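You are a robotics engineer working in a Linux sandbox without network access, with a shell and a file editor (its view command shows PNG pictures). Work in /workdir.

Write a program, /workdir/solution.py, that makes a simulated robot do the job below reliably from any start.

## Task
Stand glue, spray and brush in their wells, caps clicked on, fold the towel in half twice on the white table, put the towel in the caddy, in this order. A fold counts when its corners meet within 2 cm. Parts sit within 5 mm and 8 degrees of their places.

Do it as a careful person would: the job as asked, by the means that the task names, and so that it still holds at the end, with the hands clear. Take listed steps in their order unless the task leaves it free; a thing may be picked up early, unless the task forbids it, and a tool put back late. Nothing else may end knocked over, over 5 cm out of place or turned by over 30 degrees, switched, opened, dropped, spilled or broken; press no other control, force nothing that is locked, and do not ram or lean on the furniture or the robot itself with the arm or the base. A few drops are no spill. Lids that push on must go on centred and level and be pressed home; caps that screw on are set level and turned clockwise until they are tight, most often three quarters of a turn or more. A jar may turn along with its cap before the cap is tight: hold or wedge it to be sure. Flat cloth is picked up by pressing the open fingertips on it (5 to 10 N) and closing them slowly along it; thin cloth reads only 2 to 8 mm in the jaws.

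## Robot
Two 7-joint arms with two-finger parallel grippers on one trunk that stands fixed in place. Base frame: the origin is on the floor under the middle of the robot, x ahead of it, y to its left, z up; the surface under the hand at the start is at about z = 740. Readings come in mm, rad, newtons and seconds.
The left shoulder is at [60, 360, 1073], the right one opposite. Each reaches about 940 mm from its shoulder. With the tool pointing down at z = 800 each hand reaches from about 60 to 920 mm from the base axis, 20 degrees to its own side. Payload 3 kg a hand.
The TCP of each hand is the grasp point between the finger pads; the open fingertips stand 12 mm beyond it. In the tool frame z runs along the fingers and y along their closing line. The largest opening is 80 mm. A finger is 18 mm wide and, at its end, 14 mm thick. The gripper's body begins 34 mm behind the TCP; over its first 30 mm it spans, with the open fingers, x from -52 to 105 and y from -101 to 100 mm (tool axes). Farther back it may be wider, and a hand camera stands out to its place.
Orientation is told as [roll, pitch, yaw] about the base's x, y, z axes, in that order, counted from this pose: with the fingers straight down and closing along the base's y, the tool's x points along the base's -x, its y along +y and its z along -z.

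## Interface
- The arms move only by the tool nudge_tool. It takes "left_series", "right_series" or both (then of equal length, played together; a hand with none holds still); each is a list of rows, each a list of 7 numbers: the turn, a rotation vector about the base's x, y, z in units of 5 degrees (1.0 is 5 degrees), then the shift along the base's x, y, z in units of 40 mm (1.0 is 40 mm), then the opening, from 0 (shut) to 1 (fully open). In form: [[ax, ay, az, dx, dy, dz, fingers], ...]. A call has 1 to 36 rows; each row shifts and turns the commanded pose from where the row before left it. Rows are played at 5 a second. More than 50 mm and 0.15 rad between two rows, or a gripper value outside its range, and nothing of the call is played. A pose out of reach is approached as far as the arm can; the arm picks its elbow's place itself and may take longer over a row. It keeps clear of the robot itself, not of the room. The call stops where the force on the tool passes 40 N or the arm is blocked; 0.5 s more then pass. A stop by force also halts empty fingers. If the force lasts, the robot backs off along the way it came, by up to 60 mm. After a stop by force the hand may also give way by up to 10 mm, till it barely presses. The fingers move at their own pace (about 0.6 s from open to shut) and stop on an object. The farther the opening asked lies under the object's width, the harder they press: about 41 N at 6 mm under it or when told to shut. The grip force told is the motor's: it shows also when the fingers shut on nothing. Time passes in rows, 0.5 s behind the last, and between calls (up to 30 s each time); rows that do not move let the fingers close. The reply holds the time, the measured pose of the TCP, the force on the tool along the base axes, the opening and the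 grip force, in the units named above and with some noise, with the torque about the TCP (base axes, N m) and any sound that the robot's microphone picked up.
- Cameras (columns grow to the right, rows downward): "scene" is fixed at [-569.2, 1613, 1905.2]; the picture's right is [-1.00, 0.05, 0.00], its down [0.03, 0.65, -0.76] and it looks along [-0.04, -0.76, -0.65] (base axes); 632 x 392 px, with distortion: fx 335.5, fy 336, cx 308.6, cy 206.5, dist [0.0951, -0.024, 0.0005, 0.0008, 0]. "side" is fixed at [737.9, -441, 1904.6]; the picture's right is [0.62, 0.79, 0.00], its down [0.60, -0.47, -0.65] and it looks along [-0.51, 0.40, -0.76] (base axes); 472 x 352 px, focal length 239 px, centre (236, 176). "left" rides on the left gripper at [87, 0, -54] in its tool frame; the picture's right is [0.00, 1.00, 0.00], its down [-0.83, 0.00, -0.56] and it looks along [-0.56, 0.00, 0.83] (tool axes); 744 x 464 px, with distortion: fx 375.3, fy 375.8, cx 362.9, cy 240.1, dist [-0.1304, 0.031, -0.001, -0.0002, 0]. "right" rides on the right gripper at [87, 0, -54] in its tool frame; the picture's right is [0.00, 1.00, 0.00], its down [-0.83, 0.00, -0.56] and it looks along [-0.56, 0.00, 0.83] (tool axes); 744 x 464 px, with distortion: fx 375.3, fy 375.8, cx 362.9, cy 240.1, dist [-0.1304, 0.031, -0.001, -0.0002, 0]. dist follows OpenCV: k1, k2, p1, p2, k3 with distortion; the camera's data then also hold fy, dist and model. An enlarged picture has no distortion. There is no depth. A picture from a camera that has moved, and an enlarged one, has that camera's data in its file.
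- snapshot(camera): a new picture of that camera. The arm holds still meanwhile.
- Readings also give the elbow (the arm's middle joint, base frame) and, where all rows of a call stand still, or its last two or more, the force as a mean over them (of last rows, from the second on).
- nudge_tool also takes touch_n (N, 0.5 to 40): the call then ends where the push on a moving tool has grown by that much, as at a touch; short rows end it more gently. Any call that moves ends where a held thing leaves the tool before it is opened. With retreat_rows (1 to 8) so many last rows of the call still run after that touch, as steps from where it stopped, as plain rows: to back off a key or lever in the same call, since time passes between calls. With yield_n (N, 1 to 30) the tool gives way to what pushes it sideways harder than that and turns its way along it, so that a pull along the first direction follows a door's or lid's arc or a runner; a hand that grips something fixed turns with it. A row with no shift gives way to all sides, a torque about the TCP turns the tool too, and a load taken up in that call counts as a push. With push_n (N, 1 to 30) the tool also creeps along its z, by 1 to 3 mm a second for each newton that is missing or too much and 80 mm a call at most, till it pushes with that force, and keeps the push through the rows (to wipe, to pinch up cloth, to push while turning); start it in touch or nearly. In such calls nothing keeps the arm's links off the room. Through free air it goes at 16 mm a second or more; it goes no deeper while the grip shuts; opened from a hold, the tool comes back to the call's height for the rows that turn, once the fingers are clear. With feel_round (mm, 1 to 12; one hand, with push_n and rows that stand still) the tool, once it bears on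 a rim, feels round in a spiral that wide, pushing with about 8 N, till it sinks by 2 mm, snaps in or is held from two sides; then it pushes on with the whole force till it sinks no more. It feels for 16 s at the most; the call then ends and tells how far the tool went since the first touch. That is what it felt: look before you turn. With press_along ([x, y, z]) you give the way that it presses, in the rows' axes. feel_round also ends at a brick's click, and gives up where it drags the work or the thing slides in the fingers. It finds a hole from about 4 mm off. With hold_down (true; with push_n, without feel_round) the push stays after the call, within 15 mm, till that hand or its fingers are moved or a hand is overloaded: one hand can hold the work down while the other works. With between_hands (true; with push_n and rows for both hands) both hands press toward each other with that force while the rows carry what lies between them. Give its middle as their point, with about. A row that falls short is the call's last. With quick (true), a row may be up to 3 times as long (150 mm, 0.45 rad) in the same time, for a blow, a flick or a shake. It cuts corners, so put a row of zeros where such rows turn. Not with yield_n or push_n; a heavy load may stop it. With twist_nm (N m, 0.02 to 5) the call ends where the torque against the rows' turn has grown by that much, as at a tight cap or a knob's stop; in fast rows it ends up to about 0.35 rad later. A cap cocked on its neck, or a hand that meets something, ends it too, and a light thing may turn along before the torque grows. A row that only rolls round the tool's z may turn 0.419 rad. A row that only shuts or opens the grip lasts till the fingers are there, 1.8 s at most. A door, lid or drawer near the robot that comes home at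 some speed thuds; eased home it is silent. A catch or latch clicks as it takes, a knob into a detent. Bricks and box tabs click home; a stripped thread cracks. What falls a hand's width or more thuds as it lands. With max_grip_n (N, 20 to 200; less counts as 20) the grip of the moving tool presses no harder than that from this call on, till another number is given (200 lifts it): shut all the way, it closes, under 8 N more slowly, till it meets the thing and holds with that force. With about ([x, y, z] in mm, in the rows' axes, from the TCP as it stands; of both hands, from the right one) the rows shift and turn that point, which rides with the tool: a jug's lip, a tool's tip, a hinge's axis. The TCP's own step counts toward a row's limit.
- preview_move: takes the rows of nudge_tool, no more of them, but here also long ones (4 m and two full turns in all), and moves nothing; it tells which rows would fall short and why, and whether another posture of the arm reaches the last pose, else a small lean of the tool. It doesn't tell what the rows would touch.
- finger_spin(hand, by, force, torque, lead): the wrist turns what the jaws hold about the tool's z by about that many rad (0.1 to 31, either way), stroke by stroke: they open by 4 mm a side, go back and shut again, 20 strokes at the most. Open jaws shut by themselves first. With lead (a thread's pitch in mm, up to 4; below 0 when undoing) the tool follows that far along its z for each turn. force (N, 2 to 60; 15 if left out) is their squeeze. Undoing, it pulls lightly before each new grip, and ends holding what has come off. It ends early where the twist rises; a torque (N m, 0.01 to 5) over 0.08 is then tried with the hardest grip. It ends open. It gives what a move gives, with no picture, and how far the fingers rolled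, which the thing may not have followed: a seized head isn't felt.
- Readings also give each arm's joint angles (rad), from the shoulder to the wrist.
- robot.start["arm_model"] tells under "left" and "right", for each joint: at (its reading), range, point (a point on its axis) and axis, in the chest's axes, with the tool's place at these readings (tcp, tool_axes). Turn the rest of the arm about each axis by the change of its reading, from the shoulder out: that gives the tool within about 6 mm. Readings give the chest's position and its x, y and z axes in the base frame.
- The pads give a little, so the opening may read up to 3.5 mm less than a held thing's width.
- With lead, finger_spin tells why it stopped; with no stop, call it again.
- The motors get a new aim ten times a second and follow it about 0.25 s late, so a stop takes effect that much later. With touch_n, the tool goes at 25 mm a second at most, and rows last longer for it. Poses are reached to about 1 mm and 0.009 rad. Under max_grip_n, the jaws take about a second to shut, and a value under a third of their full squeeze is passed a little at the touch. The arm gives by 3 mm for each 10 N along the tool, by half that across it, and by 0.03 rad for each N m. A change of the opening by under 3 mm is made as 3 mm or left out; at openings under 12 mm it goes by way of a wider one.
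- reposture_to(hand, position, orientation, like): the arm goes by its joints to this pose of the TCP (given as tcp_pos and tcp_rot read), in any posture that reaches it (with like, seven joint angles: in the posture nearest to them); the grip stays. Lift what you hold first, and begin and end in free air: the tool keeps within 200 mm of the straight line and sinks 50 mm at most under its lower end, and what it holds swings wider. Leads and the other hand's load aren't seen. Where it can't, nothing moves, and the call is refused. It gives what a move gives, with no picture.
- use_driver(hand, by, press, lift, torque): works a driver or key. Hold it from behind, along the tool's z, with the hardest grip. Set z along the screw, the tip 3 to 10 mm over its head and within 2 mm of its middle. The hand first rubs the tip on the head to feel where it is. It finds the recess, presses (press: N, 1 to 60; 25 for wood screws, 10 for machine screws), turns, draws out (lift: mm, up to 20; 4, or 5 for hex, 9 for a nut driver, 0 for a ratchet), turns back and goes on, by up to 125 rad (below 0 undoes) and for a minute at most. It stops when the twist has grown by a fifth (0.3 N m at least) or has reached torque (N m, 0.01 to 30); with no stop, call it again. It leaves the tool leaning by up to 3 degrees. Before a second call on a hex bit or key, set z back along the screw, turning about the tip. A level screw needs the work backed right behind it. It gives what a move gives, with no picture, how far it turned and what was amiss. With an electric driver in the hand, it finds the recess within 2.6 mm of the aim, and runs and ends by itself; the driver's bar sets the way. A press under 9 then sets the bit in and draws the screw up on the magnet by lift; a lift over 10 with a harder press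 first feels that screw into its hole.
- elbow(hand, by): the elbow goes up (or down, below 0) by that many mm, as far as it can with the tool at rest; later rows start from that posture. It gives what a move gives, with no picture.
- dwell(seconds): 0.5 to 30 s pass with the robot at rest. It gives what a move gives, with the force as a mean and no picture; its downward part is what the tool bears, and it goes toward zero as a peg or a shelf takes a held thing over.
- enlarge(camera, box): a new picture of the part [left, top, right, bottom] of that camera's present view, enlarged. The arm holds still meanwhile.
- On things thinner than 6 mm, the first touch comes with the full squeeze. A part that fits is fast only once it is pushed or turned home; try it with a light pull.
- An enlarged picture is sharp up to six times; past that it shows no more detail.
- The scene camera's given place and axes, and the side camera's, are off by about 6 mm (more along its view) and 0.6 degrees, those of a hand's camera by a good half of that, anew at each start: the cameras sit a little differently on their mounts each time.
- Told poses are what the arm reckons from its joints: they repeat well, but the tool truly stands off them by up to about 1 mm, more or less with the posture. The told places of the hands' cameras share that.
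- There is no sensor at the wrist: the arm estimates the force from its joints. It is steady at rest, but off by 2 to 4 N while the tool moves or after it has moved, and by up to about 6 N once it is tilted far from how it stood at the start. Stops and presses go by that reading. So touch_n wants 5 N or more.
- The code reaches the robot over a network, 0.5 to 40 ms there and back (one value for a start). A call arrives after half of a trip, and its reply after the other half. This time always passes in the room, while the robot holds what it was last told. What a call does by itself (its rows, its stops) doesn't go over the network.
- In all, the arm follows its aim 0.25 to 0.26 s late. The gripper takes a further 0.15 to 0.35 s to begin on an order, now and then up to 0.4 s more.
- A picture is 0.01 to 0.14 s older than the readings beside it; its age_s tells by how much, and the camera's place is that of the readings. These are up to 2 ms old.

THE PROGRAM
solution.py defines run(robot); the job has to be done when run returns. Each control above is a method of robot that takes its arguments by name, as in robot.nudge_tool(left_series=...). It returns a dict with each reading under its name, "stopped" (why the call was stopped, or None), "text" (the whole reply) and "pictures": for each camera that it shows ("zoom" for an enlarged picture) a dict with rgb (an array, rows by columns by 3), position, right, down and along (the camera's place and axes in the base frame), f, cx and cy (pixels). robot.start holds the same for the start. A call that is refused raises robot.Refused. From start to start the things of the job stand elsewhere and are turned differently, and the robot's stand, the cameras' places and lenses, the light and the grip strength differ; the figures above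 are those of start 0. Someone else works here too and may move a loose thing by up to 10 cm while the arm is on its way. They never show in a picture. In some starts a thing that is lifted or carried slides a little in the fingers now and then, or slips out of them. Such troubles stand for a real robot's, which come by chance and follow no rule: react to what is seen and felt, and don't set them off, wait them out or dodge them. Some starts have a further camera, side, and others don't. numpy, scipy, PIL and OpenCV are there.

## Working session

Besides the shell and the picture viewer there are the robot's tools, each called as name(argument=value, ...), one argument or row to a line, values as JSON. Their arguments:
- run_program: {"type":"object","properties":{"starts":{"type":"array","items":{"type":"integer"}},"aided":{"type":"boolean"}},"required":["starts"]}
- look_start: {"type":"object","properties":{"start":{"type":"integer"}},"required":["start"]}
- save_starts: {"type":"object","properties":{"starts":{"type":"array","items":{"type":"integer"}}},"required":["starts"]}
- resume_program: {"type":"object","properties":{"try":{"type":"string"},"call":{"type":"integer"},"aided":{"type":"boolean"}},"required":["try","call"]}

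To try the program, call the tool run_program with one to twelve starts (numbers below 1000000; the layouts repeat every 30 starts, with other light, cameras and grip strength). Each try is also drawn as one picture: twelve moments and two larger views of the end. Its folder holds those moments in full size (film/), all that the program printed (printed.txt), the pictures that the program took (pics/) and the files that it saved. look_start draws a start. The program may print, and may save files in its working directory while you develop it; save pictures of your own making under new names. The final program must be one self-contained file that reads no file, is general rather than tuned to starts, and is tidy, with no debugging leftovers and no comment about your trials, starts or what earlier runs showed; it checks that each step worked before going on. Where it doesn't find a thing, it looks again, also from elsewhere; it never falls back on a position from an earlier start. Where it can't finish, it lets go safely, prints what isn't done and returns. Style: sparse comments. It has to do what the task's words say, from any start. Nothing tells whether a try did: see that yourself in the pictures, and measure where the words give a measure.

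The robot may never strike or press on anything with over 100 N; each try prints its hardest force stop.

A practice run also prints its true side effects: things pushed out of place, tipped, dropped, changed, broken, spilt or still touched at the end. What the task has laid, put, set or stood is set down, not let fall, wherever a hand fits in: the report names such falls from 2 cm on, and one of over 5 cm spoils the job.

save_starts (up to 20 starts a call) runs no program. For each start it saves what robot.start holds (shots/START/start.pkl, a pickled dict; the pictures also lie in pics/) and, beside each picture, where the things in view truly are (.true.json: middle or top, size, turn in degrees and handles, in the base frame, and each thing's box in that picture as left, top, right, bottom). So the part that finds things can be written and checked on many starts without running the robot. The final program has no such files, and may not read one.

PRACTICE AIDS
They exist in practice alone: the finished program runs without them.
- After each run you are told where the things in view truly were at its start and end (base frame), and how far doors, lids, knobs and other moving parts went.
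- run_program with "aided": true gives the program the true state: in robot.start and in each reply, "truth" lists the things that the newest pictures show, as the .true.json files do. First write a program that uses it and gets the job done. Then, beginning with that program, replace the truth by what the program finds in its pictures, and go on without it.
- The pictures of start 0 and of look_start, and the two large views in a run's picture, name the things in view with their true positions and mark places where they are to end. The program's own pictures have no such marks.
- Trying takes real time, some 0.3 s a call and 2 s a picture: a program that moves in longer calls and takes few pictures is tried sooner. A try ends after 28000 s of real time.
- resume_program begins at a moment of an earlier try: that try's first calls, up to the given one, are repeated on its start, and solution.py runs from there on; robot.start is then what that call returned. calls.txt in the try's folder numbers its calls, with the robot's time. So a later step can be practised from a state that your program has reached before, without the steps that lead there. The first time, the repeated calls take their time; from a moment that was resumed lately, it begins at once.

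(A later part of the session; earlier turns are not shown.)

View /workdir/view/a.png

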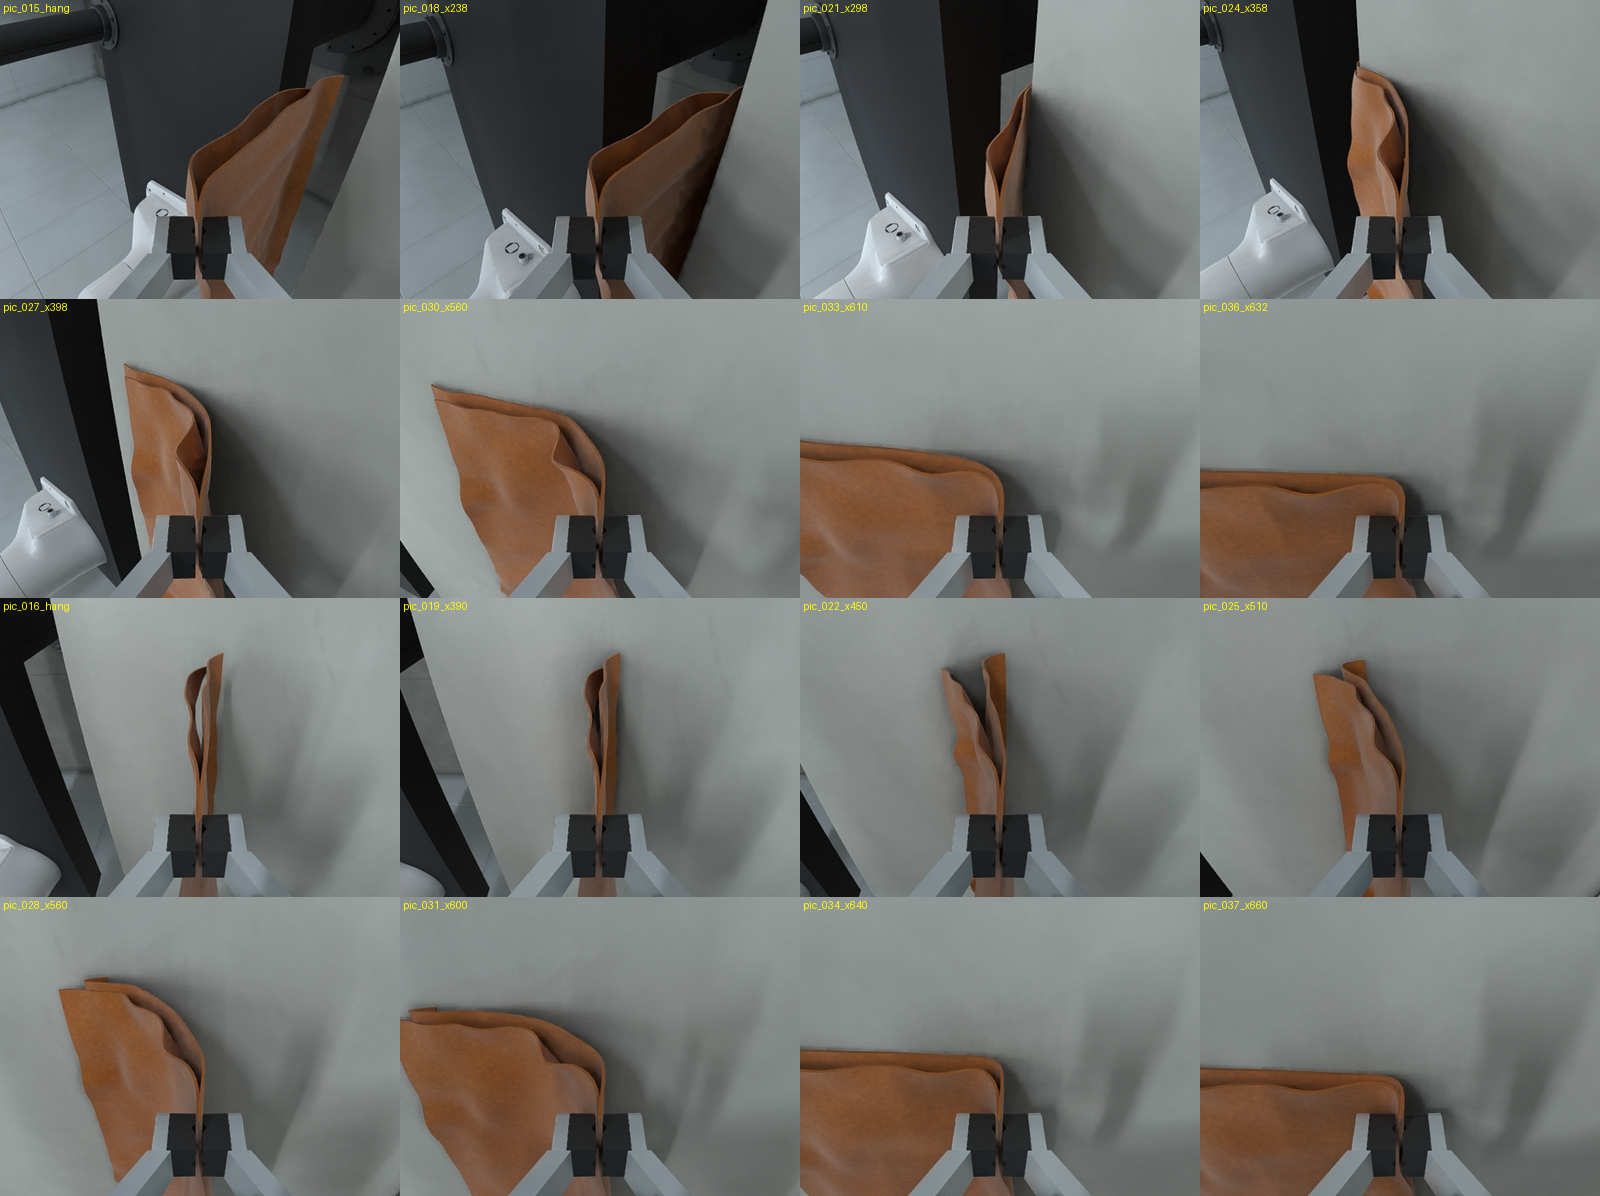

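```bash
cd /workdir && wc -l src/*.py dev/*.py | tail -80 && cat src/a_base.py
```

```text
   340 src/c_things.py
   123 src/d_bench.py
   408 src/e_stow.py
   341 src/f_towel.py
    48 src/g_fold.py
    22 dev/an33.py
    15 dev/an33b.py
    35 dev/base0.py
    56 dev/cal0.py
    55 dev/dbg.py
    14 dev/e1.py
     7 dev/e10.py
    21 dev/e11.py
    18 dev/e12.py
     4 dev/e13.py
    22 dev/e14.py
    17 dev/e15.py
    25 dev/e16.py
    27 dev/e17.py
    20 dev/e18.py
    25 dev/e19.py
    23 dev/e2.py
    24 dev/e20.py
    11 dev/e21.py
     7 dev/e22.py
    20 dev/e23.py
    25 dev/e24.py
    25 dev/e25.py
    13 dev/e26.py
    23 dev/e27.py
    13 dev/e28.py
     4 dev/e29.py
    20 dev/e3.py
    29 dev/e30.py
    26 dev/e31.py
    15 dev/e32.py
    20 dev/e33.py
    16 dev/e34.py
    17 dev/e35.py
    16 dev/e36.py
    16 dev/e37.py
     7 dev/e38.py
    16 dev/e39.py
    21 dev/e4.py
    24 dev/e40.py
    16 dev/e40b.py
    13 dev/e41.py
    16 dev/e42.py
    21 dev/e43.py
    24 dev/e44.py
    24 dev/e45.py
     4 dev/e46.py
    19 dev/e47.py
     7 dev/e48.py
    21 dev/e49.py
    22 dev/e5.py
    53 dev/e6.py
    16 dev/e7.py
   147 dev/e8.py
    28 dev/e9.py
    61 dev/fit0.py
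    24 dev/fit1.py
    31 dev/fit2.py
    60 dev/fit3.py
    38 dev/hf.py
    10 dev/layout.py
    30 dev/layout2.py
    35 dev/lib.py
    20 dev/lint.py
    15 dev/mont.py
    13 dev/rect.py
    13 dev/sm.py
    15 dev/t1.py
    14 dev/tips.py
    14 dev/tops.py
     9 dev/tops2.py
    14 dev/truth0.py
    31 dev/tw.py
    72 dev/tw2.py
  3433 total
"""Stow glue, spray and brush in the caddy, fold the towel twice and lay it in the tray."""
import functools
import itertools
import math
import re

import cv2
import numpy as np
from scipy import ndimage
from scipy.optimize import least_squares
from scipy.spatial import cKDTree
from scipy.spatial.transform import Rotation

HANDS = ("left", "right")
SIDE = {"left": 1.0, "right": -1.0}
OTHER = {"left": "right", "right": "left"}
DOWN = np.diag([-1.0, 1.0, -1.0])
UP = np.array([0.0, 0.0, 1.0])
TABLE = 740.0
TIP = 12.0
FULL = 80.0
LENS = np.array([87.0, 0.0, -54.0])


class Failed(Exception):
    """A step that could not be brought about."""


# ---------------------------------------------------------------- geometry

def vec(*v):
    return np.array(v, float)


def norm(v):
    return float(np.linalg.norm(v))


def unit(v):
    return np.asarray(v, float) / max(norm(v), 1e-9)


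def at(p, z):
    return vec(p[0], p[1], z)


def heading(v):
    return math.degrees(math.atan2(v[1], v[0]))


def toward(degrees):
    return vec(math.cos(math.radians(degrees)), math.sin(math.radians(degrees)), 0)


def wrap(degrees, period=360.0):
    return (degrees + period / 2) % period - period / 2


def turn(axis, degrees):
    return Rotation.from_rotvec(unit(axis) * degrees, degrees=True).as_matrix()


def tool(yaw=0.0, tilt=0.0, roll=0.0):
    """Tool axes; a positive tilt swings the fingers toward the camera's side."""
    return Rotation.from_euler("xyz", [roll, tilt, yaw], degrees=True).as_matrix() @ DOWN


def twist(a, b):
    return Rotation.from_matrix(b @ a.T).as_rotvec()


def spun(rotvec):
    return Rotation.from_rotvec(rotvec).as_matrix()


def shoulder(h):
    return vec(60, 360 * SIDE[h], 1073)


def angles(h, p, axes):
    """Yaw, tilt and roll of a tool, the yaw counted within the range of that hand's wrist."""
    roll, tilt, yaw = Rotation.from_matrix(axes @ DOWN).as_euler("xyz", degrees=True)
    middle = heading(p - shoulder(h)) - 45 * SIDE[h]
    return vec(middle + wrap(yaw - middle), tilt, roll)


def stretch(h, p, axes):
    """How far the wrist has to be from the shoulder for this pose."""
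    flange = p - 210 * axes[:, 2] - shoulder(h)
    along = flange @ axes[:, 2]
    return math.hypot(norm(flange - along * axes[:, 2]) - 88, along)


def within_reach(h, p, axes):
    middle = heading(p - shoulder(h)) - 45 * SIDE[h]
    return 218 < stretch(h, p, axes) < 692 and abs(angles(h, p, axes)[0] - middle) < 155


def sweep(h, start, end, count=None):
    """Poses that lead from one pose to another the way round that the wrist allows."""
    a, b = angles(h, *start), angles(h, *end)
    count = count or max(1, math.ceil(max(abs(b - a)) / 40))
    return [(start[0] + f * (end[0] - start[0]), tool(*(a + f * (b - a)))) for f in np.linspace(0, 1, count + 1)[1:]]


def climb(score, start, steps, rounds):
    """Pattern search for the best score; the steps are halved after each round."""
    best, top = vec(*start), score(vec(*start))
    for moves in (np.diag(steps) / 2 ** k for k in range(rounds)):
        for _ in range(12):
            value, trial = max(((score(best + m), best + m) for m in (*moves, *-moves)), key=lambda t: t[0])
            if value <= top:
                break
            top, best = value, trial
    return best, top


# ---------------------------------------------------------------- motion

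class Rig:
    """Absolute, straight moves on top of the robot's relative rows."""

    def __init__(self, robot):
        self.robot = robot
        self.read = robot.start
        self.aim, self.clicks = {}, 0
        self.jaw = {h: min(FULL, self.width(h)) for h in HANDS}
        self.cameras = {}
        for h in HANDS:
            self.sync(h)

    def pos(self, h):
        return vec(*self.read[h + "_tcp_pos"])

    def axes(self, h):
        return Rotation.from_euler("xyz", self.read[h + "_tcp_rot"]).as_matrix() @ DOWN

    def pose(self, h):
        return self.pos(h), self.axes(h)

    def width(self, h):
        return float(self.read[h + "_gripper_width"])

    def force(self, h):
        return vec(*self.read[h + "_wrist_force"])

    def joints(self, h):
        return vec(*self.read[h + "_joint angles"])

    def sync(self, h):
        self.aim[h] = self.pose(h)

    def call(self, name, **args):
        reply = getattr(self.robot, name)(**args)
        if "left_tcp_pos" in reply:
            self.read = reply
        self.clicks += len(re.findall("heard:.*(?:snap|click)", reply["text"]))
        return reply

    def rows(self, legs, speed, spin):
        """Rows for legs of the form {hand: (position, axes, opening)}; None keeps a value."""
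        hands = [h for h in HANDS if any(h in leg for leg in legs)]
        state = {h: (*self.aim[h], self.jaw[h]) for h in hands}
        rows = {h: [] for h in hands}
        for leg in legs:
            count, goal = leg.get("rows", 1), {}
            for h in hands:
                wish = (*leg.get(h, ()), None, None, None)
                goal[h] = tuple(old if new is None else new for old, new in zip(state[h], wish))
                count = max(count, math.ceil(norm(goal[h][0] - state[h][0]) * 5 / leg.get("speed", speed) - 1e-6),
                            math.ceil(norm(twist(state[h][1], goal[h][1])) / spin - 1e-6))
            for h in hands:
                step = [*np.degrees(twist(state[h][1], goal[h][1])) / (5 * count),
                        *(goal[h][0] - state[h][0]) / (40 * count)]
                jaws = np.linspace(state[h][2], goal[h][2], count + 1)[1:] if leg.get("slow") else [goal[h][2]] * count
                rows[h] += [[*map(float, step), float(np.clip(j / FULL, 0, 1))] for j in jaws]
            state = goal
        return rows

    def play(self, legs, speed=230.0, spin=0.145, **options):
        """Runs the legs; returns why they were stopped, or None."""
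        rows = self.rows(legs, speed, spin)
        total = len(next(iter(rows.values())))
        size = math.ceil(total / math.ceil(total / 36))
        for first in range(0, total, size):
            part = {h: r[first:first + size] for h, r in rows.items()}
            reply = self.call("nudge_tool", **{h + "_series": r for h, r in part.items()}, **options)
            stop = reply["stopped"] or ("out of reach" if "hand out of reach" in reply["text"] else None)
            last = re.search(r"stopped in row (\d+)", reply["text"])
            for h, r in part.items():
                p, axes = self.aim[h]
                for row in r:
                    p = p + 40 * vec(*row[3:6])
                    axes = Rotation.from_rotvec(5 * vec(*row[:3]), degrees=True).as_matrix() @ axes
                self.aim[h] = (p, axes)
                self.jaw[h] = FULL * r[min(int(last[1]) if last else 36, len(r)) - 1][6]
                if norm(p - self.pos(h)) > 8 and not stop and "push_n" not in options: log('NOTE desync', h, (p - self.pos(h)).round())  #D
                if stop or "push_n" in options or norm(p - self.pos(h)) > 8:
                    self.sync(h)
            if stop:
                return stop
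        return None

    def move(self, h, p=None, axes=None, jaw=None, **options):
        return self.play([{h: (p, axes, jaw)}], **options)

    def shift(self, h, by, **options):
        return self.move(h, self.aim[h][0] + by, **options)

    def grip(self, h, jaw, **options):
        self.play([{h: (None, None, jaw)}], **options)
        return self.width(h)

    def wait(self, seconds):
        self.call("dwell", seconds=seconds)

    def can(self, legs):
        """Whether the arms could play the legs."""
        rows = self.rows(legs, 1e5, 10)
        try:
            return "every row is in reach" in self.call("preview_move", **{h + "_series": r for h, r in rows.items()})["text"]
        except self.robot.Refused:
            return False

    def reaches(self, h, poses):
        return self.can([{h: pose} for pose in poses])

    def route(self, h, start, end, height):
        """Up to a height, across and down."""
        over = [(at(p, max(p[2], height)), axes) for p, axes in (start, end)]
        poses = [over[0], *sweep(h, *over), end]
        return [b for a, b in zip([start, *poses], poses) if norm(a[0] - b[0]) + norm(twist(a[1], b[1])) > 1e-4] or [end]

    def travel(self, h, p, axes, jaw=None, height=910.0, **options):
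        legs = [{h: pose} for pose in self.route(h, self.aim[h], (p, axes), height)]
        legs[min(1, len(legs) - 1)][h] += (jaw,)
        stop = self.play(legs, **options)
        if stop:
            self.shift(h, 30 * UP, speed=60)
            raise Failed(f"the {h} hand was stopped on its way: {stop}")

    def glide(self, poses):
        """Legs that take the hands to their poses together, each in a straight line."""
        return [dict(zip(poses, step)) for step in zip(*(sweep(h, self.aim[h], poses[h], 4) for h in poses))]

    def park(self, h):
        self.travel(h, vec(330, 560 * SIDE[h], 1020), tool(), FULL)

    def look(self, h):
        self.wait(0.5)
        view = View(self.call("snapshot", camera=h)["pictures"][h])
        if h not in self.cameras:
            self.cameras[h] = Camera(view, *self.pose(h))
        return self.cameras[h].placed(view, *self.pose(h), self.width(h))
```

```bash
cd /workdir && cat src/f_towel.py
```

```text
# ---------------------------------------------------------------- the towel's outline

WIDTH = 315.0
PRESS = 751.0


class Tip:
    """A point of the outline that juts out, with the two straight stretches that leave it."""

    def __init__(self, border, k):
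        self.p, self.arms, self.runs, middles, wobble = border[k], [], [], [], []
        for way in (1, -1):
            side = border[(k + way * np.arange(6, 345)) % len(border)]
            middle = side[:30].mean(0)
            arm = np.linalg.svd(side[:30] - middle)[2][0]
            arm *= np.sign(arm @ (middle - self.p))
            wobble.append(np.std((side[:30] - middle) @ np.cross(arm, UP)))
            bends = [abs((side[:n] - side[0]) @ np.cross(unit(side[n] - side[0]), UP)).max() > 2.5 + n / 60
                     for n in range(20, len(side), 4)]
            self.runs.append(side[16 + 4 * (bends + [True]).index(True)] - self.p)
            self.arms.append(arm)
            middles.append(middle)
        self.angle = (heading(self.arms[1]) - heading(self.arms[0])) % 360
        along = np.linalg.lstsq(np.c_[self.arms[0], -self.arms[1]], middles[1] - middles[0], rcond=None)[0]
        self.blunt = np.linalg.norm(border - middles[0] - along[0] * self.arms[0], axis=1).min()
        self.wobble = max(wobble)
        self.chance = (0.1 + 0.85 * math.exp(-((self.angle - 90) / 15) ** 2) * math.exp(-(self.wobble / 2.5) ** 2))

    def normal(self, k):
        return np.cross(self.arms[k], UP) * (1 - 2 * k)

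    def holds(self):
        """Places to nip it, each with the way out over the edge and its worth."""
        out = -unit(self.arms[0] + self.arms[1])
        along = 18 / math.tan(math.radians(min(self.angle, 100) / 2))
        beside = [(self.p + along * self.arms[k], self.normal(k), 1.0) for k in (0, 1)]
        return beside + [(self.p - 4 * out, out, 0.85)]


class Sheet:
    """The towel's outline on the table, counter-clockwise in steps of a millimetre."""

    def __init__(self, chart, blob, whole):
        self.whole, self.area = whole, blob.sum() * chart.cell ** 2 / WIDTH ** 2
        self.middle = at(chart.place(np.argwhere(blob).mean(0)[::-1])[0], 0)
        line = ndimage.gaussian_filter1d(np.pad(chart.place(outline(blob)), ((0, 0), (0, 1))), 1.5, axis=0, mode="wrap")
        way = np.r_[0, np.cumsum(np.linalg.norm(np.diff(line, axis=0), axis=1))]
        self.border = np.column_stack([np.interp(np.arange(way[-1]), way, column) for column in line.T])
        ahead, behind = (np.roll(self.border, k, 0) - self.border for k in (-22, 22))
        bend = np.degrees(np.arctan2(behind[:, 1], behind[:, 0]) - np.arctan2(ahead[:, 1], ahead[:, 0])) % 360
        sharpest = (bend == ndimage.minimum_filter1d(bend, 41, mode="wrap")) & (bend < 145)
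        self.tips = [Tip(self.border, k) for k in np.flatnonzero(sharpest)]
        self.box = np.pad(cv2.boxPoints(cv2.minAreaRect(self.border[:, :2].astype(np.float32))), ((0, 0), (0, 1))).astype(float)
        self.sides = sorted(norm(self.box[k] - self.box[1]) for k in (0, 2))
        self.corners = np.array([self.border[np.argmax(self.border @ (b - self.box.mean(0)))] for b in self.box])

    def squared(self, corner):
        """Where the straight parts of the two sides that lead to a corner would meet."""
        k = np.linalg.norm(self.border - corner, axis=1).argmin()
        lines = [cv2.fitLine(self.border[(k + way * np.arange(22, 110)) % len(self.border), :2].astype(np.float32),
                             cv2.DIST_L1, 0, 0.01, 0.01)[:, 0] for way in (1, -1)]
        along = np.linalg.lstsq(np.c_[lines[0][:2], -lines[1][:2]], lines[1][2:] - lines[0][2:], rcond=None)[0]
        return at(lines[0][2:] + along[0] * lines[0][:2], 0)

    def ends(self, way):
        """The far and the near corners along a way, each by the hand on whose side it lies."""
        corners = sorted(map(self.squared, self.corners), key=lambda p: -p @ way)
        return [dict(zip(HANDS, sorted(pair, key=lambda p: p @ np.cross(way, UP)))) for pair in (corners[:2], corners[2:])]

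    def axis(self, wish):
        """The direction of a side that comes nearest to the wished one."""
        return max((unit(a - b) for a, b in zip(self.box, np.roll(self.box, 1, 0))), key=lambda way: way @ wish)

    def lengthwise(self):
        return self.axis(vec(0, 1, 0)) if False else (lambda way: way * np.sign(way[1]))(unit(max((self.box[k] - self.box[1] for k in (0, 2)), key=norm)))

    def blunt(self):
        return np.linalg.norm(self.box - self.corners, axis=1).max()

    def open(self):
        return self.area > 0.93 and self.sides[0] > WIDTH - 9 and self.blunt() < X.get('blunt', 14)


def find_sheet(view, far):
    chart = Chart(view.eye[:2] - 400, (min(view.eye[0] + 400, far), view.eye[1] + 400), 1.0)
    level = chart.points(TABLE + 2)
    orange = view.sample(255 * (view.tones["orange"] & view.open).astype(np.uint8), level) > 127
    found = blobs(cv2.morphologyEx(orange.astype(np.uint8), cv2.MORPH_CLOSE, np.ones((3, 3))), 6000)
    if not found:
        return None
    unseen = ndimage.binary_dilation(view.sample(view.open.astype(np.uint8), level) == 0, iterations=4)
    return Sheet(chart, ndimage.binary_fill_holes(found[0]), not (unseen & found[0]).any())


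# ---------------------------------------------------------------- handling the towel

def nip_axes(out, side, tilt=0.0, dip=3.0):
    """Fingers closing across an edge that faces `out`, the outer one lower, the camera to the left (1) or right (-1)."""
    return turn(np.cross(UP, out), dip) @ tool(heading(out) - 90 * side, tilt)


def gap(poses, opening=44):
    """The least distance between the two hands."""
    left, right = (p + hand_points(opening) @ axes.T for p, axes in poses.values())
    return cKDTree(left).query(right, distance_upper_bound=60)[0].min()


def abreast(middle, across, span, tilts, turns=(0, 0)):
    """Both hands with their cameras outward; `across` is the heading from the right one to the left one."""
    return {h: (middle + SIDE[h] * toward(across) * span / 2, tool(across - 180 * (h == "left") + turns[k], tilts[k]))
            for k, h in enumerate(HANDS)}


def raised(poses, z, apart=0.0):
    middle = np.mean([p for p, _ in poses.values()], 0)
    return {h: (at(p + apart * unit(p - middle), z), axes) for h, (p, axes) in poses.items()}


class Folder:
    def __init__(self, bench):
        self.bench, self.rig = bench, bench.rig
        self.place = vec(bench.near + 220, -230, 0)
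        self.start = max(bench.near + 20, 372)
        self.side = next((y for y in range(70, -150, -5) if self.side_fits(y)), -150)
        self.laid = False

    # ------------------------------------------------------------ room and reach

    def fits(self, h, p, axes, opening=44):
        if not (within_reach(h, p, axes) and within_reach(h, at(p, 860), axes)):
            return False
        skin = hand_points(opening)
        points = p + skin @ axes.T
        fingers = skin[:, 2] > -12
        return (self.bench.caddy.level(points[fingers], 8).max() == TABLE and points[fingers, 0].min() > self.bench.near + 2
                and self.bench.headroom(points[~fingers], self.bench.things(), 10) > 5)

    def side_fits(self, y):
        """Whether the towel's left side, and the left hand on it, stay clear of the caddy."""
        side = np.linspace((self.start - 20, y, PRESS), (self.start + WIDTH + 40, y, PRESS), 14)
        return self.bench.caddy.level(side, 22).max() == TABLE and all(
            self.bench.room((p + (0, 10, 12), tool(-90)), 44, self.bench.things(), 15) > 5 for p in side)

    def leaning(self, middle, across, span):
        """The least outward lean that keeps the wrists apart and the hands within reach."""
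        least = np.clip((250 - span) / 8, 0, 17)
        options = [(-min(least + extra, 20), -least) for extra in (0, 6, 12, 18)]
        return next((tilts for tilts in options if within_reach("left", *abreast(middle, across, span, tilts)["left"])), options[-1])

    def grips(self, h, holds, yaw, least):
        """Poses for nipping at one of the holds, each with its worth, the best first."""
        found = []
        for (p, out, worth), side in itertools.product(holds, (-1, 1)):
            change = abs(wrap(heading(out) - 90 * side - yaw))
            if change < 100:
                for tilt in (-least, -least - 9, -20):
                    pose = (at(p - 12 * out, PRESS - 0.1 * tilt), nip_axes(out, side, max(tilt, -20), 1))
                    if self.fits(h, *pose):
                        found.append((worth * (1 - (change / 200) ** 2), pose))
                        break
        return sorted(found, key=lambda grip: -grip[0])

    # ------------------------------------------------------------ looking and gripping

    def stand_by(self, h):
        p = vec(430, 280, 1000) if h == "left" else vec(450, -480, 980)
        if norm(self.rig.aim[h][0] - p) > 5:
            self.rig.travel(h, p, tool(-90 * SIDE[h]), FULL, height=930)

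    def look(self, height=500):
        self.part()
        self.stand_by("left")
        around = itertools.cycle([(0, 0, 0), (0, -200, 0), (0, 200, 0)])
        for attempt in range(5):
            p = np.clip(self.place, (400, -450, 0), (620, 50, 0))
            view = self.bench.overlook("right", p, min(height + 60 * attempt, 600), 90 - 45 * (attempt % 3))
            sheet = find_sheet(view, self.bench.far)
            self.place = sheet.middle if sheet else vec(self.bench.near + 220, -230, 0) + next(around)
            if sheet and sheet.whole:
                draw_sheet(self.rig, view, sheet)
                return sheet
        raise Failed("the towel was not found")

    def approach(self, poses):
        return self.rig.glide(raised(poses, 890, 25)) + [raised(poses, 815)]

    def go(self, legs, **options):
        stop = self.rig.play(legs, **options)
        if stop:
            raise Failed(f"the hands were stopped: {stop}")

    def press(self, poses, jaw, force=8):
        """Sets the open fingertips on the cloth with about 8 N."""
        rig = self.rig
        self.go(self.approach(poses) + [{h: (p + 14 * UP, None, jaw) for h, (p, _) in poses.items()} | {"speed": 100}])
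        lag = {h: np.clip(rig.aim[h][0] - rig.pos(h), -2, 2) for h in poses}
        free = {h: rig.force(h)[2] for h in poses}
        rig.play([{h: (p + lag[h] + 3.5 * UP,) for h, (p, _) in poses.items()}], speed=30)
        push = {h: rig.force(h)[2] - free[h] for h in poses}
        rig.play([{h: (rig.aim[h][0] + (0.3 * (push[h] - force) if push[h] > 4.5 else -1.1 - 0.3 * force) * UP,) for h in poses}], speed=25)
        X['before'] = {h: round(rig.force(h)[2] - free[h], 1) for h in poses}

    def nip(self, poses, jaw=40, force=8):
        """Pinches the cloth up; returns whether every hand holds it."""
        rig = self.rig
        self.press(poses, jaw, force)
        rig.play([{h: (None, None, 0) for h in poses}], max_grip_n=40)
        rig.play([{h: (rig.aim[h][0] + 3 * UP, None, 0) for h in poses}, {**{h: () for h in poses}, "rows": 2}], max_grip_n=200)
        niplog(rig, poses, X['before'])
        return self.holding(poses)

    def holding(self, hands):
        return all(self.rig.width(h) > 0.8 for h in hands)

    def let_go(self, hands, jaw=30, away=(0, 0, 0)):
        rig = self.rig
        rig.play([{h: (None, None, jaw) for h in hands}])
        rig.play([{h: (rig.aim[h][0] + away,) for h in hands},
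                  {h: (at(rig.aim[h][0] + away, max(rig.aim[h][0][2], 795)),) for h in hands}], speed=100)

    def part(self):
        """Takes the hands up and apart."""
        rig = self.rig
        if max(rig.aim[h][0][2] for h in HANDS) < 880:
            rig.play([{h: (p + (0, -40 * (h == "right"), 0), axes) for h, (p, axes) in raised(rig.aim, 890, 15).items()}])

    # ------------------------------------------------------------ spreading

    def drape(self, poses, length, end):
        """Draws the hanging cloth over the table toward the robot, then away from it, and leaves it there."""
        top = TABLE + length + 25
        x = max(end - length - 110, 280)
        self.rig.play([poses(590, top + 5), poses(590, top + 5) | {"rows": 4}, poses(530, top - 35), poses(450, top - 80),
                       poses(375, top - 150), poses(x + 40, top - 40), poses(x, top + 5)], speed=200)
        cz(self.rig, 'back')
        path = [(x + 40, top - 30), (x + 130, top - 50), (end - 55, 798), (end - 25, 778), (end, 768)]
        self.rig.play([poses(*point) for point in path], speed=220)
        self.let_go(poses(0, 0), away=(20, 0, 0))
        cz(self.rig, 'released')
        self.iron(lambda ahead, z: poses(end + 23 + ahead, z))
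        cz(self.rig, 'ironed')

    def iron(self, poses):
        """The front fingertip skims the cloth, turns over what is folded back from a crease, and presses it flat."""
        def tip(ahead, z, speed):
            return {h: (p + 5 * (axes[2, 2] + 1) ** 0.5 * UP, axes, 44) for h, (p, axes) in poses(ahead - 36, z).items()} | {"speed": speed}

        self.rig.play([tip(-35, 795, 150), tip(-35, 762, 100), tip(-30, 756.5, 30), tip(-8, 756.5, 40), tip(5, 758, 40),
                       tip(15, 753, 25), tip(15, 753, 25), tip(15, 815, 120)])

    def by_tip(self, sheet):
        """Hangs the towel from one tip, which leaves a true corner trailing."""
        for tip in sorted(sheet.tips, key=lambda tip: -tip.chance - norm(tip.p - sheet.middle) / 200):
            for _, (p, axes) in self.grips("right", tip.holds(), 50, 0)[:1]:
                mark('one', [p])
                if self.nip({"right": (p, axes)}):
                    end, y = min(self.start + 440, self.bench.far - 85), self.side - WIDTH / 2
                    self.rig.move("right", at(p, 900))
                    self.rig.play([{"right": pose} for pose in sweep("right", self.rig.aim["right"], (vec(420, y, 1080), tool(90)))])
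                    self.drape(lambda x, z: {"right": (vec(x, y, z), tool(90))}, 380, end)
                    self.place = vec(end - 210, y, 0)
                    return
                return self.let_go(["right"])
        raise Failed("no part of the towel can be gripped")

    def pairs(self, sheet):
        """Pairs of holds with how much nearer to flat the towel is likely to get by them."""
        chance = {tip: tip.chance * (1 if not self.laid or tip.p[0] < sheet.middle[0] else 0.7) for tip in sheet.tips}
        for a, b in itertools.combinations(sheet.tips, 2):
            span = norm(a.p - b.p)
            joined = any(norm(one.p + run - other.p) < 25 for one, other in ((a, b), (b, a)) for run in one.runs)
            both = chance[a] * chance[b]
            worth = (0.25 * max(chance[a], chance[b]) + 0.05) * min(span / WIDTH, 1)
            worth += both * (0.15 if span > WIDTH + 15 else 1.0 if joined and span > WIDTH - 25 else 0.5)
            yield worth, a.holds(), b.holds()
        for tip, k in itertools.product(sheet.tips, (0, 1)):
            length, along = norm(tip.runs[k]), unit(tip.runs[k])
            if 150 < length < WIDTH + 10:
                out = np.cross(along, UP) * (1 - 2 * k)
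                yield 0.75 * chance[tip] * length / WIDTH, tip.holds(), [(tip.p + (length - 15) * along, out, 1.0)]

    def best_pair(self, sheet):
        rig, found = self.rig, []
        for worth, *holds in sorted(self.pairs(sheet), key=lambda pair: -pair[0]):
            holds.sort(key=lambda options: options[0][0] @ vec(0.3, -1, 0))
            line = holds[0][0][0] - holds[1][0][0]
            if norm(line) > 125 and 25 < heading(line) < 178:
                least = np.clip((250 - norm(line)) / 8, 0, 17)
                grips = [self.grips(h, options, heading(line) - 180 * (h == "left"), least) for h, options in zip(HANDS, holds)]
                both = [(worth * a * b, {"left": left, "right": right}) for (a, left), (b, right) in itertools.product(*grips)]
                found += sorted((pair for pair in both if gap(pair[1]) > 18), key=lambda pair: -pair[0])[:3]
        for worth, poses in sorted(found, key=lambda pair: -pair[0])[:20]:
            if rig.can(self.approach(poses) + [poses] + self.hoist(poses)):
                log('  pair', round(worth, 2))
                return poses
        return None

    def hoist(self, poses):
        """Legs that lift both hands from their holds to side by side over the free part of the table."""
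        left, right = (p for p, _ in poses.values())
        across, span = heading(left - right), norm(left - right)
        own = [angles(h, *poses[h]) for h in HANDS]
        middle = vec(430, self.side - max(span, WIDTH) / 2, 1060)
        first = np.r_[(left + right)[:2] / 2, 830, across, span, own[0][1], own[1][1],
                      wrap(own[0][0] - across + 180), wrap(own[1][0] - across)]
        last = np.r_[middle, 90, span, self.leaning(middle, 90, span), 0, 0]
        return [abreast(q[:3], q[3], q[4], q[5:7], q[7:]) for q in np.linspace(first, last, 4)]

    def by_pair(self, poses):
        """Lifts the towel by two holds, draws it taut between them and lays it down again."""
        rig = self.rig
        mark('two', [p for p, _ in poses.values()])
        if not self.nip(poses):
            return self.let_go(HANDS)
        rig.play(self.hoist(poses), spin=0.12)
        middle, span = (rig.aim["left"][0] + rig.aim["right"][0]) / 2, norm(rig.aim["left"][0] - rig.aim["right"][0])
        last = np.r_[middle, 90, span, self.leaning(middle, 90, span)]
        stop = rig.play([abreast(last[:3], 90, 1.45 * WIDTH, last[5:7])], touch_n=7)
        if min(rig.width(h) for h in HANDS) < 0.8:
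            log('NOTE lost')
        taut = norm(rig.pos("left") - rig.pos("right"))
        log('TAUT', round(span), round(taut), stop, rig.force('left'), rig.force('right'), rig.width('left'), rig.width('right'))
        span = min(taut - 8, self.side - self.bench.right - 125)
        y = min(self.side - 15 - span / 2, max(self.side - WIDTH / 2 - 20, self.bench.right + 125 + span / 2))
        length = math.hypot(300, max(0, 290 - taut)) if taut < 340 else 260
        end = self.start + min(length - 10, 320)
        tilts = self.leaning(vec(end, y, 762), 90, span)
        rig.play([abreast(last[:3], 90, span, last[5:7])], speed=60)
        self.drape(lambda x, z: abreast(vec(x, y, z), 90, span, tilts), length, end)
        self.place, self.laid = vec(end - 135, y, 0), True

    def spread(self):
        for _ in range(8):
            sheet = self.look()
            if sheet.open():
                return sheet
            poses = self.best_pair(sheet)
            self.by_pair(poses) if poses else self.by_tip(sheet)
        raise Failed("the towel could not be spread out")
```

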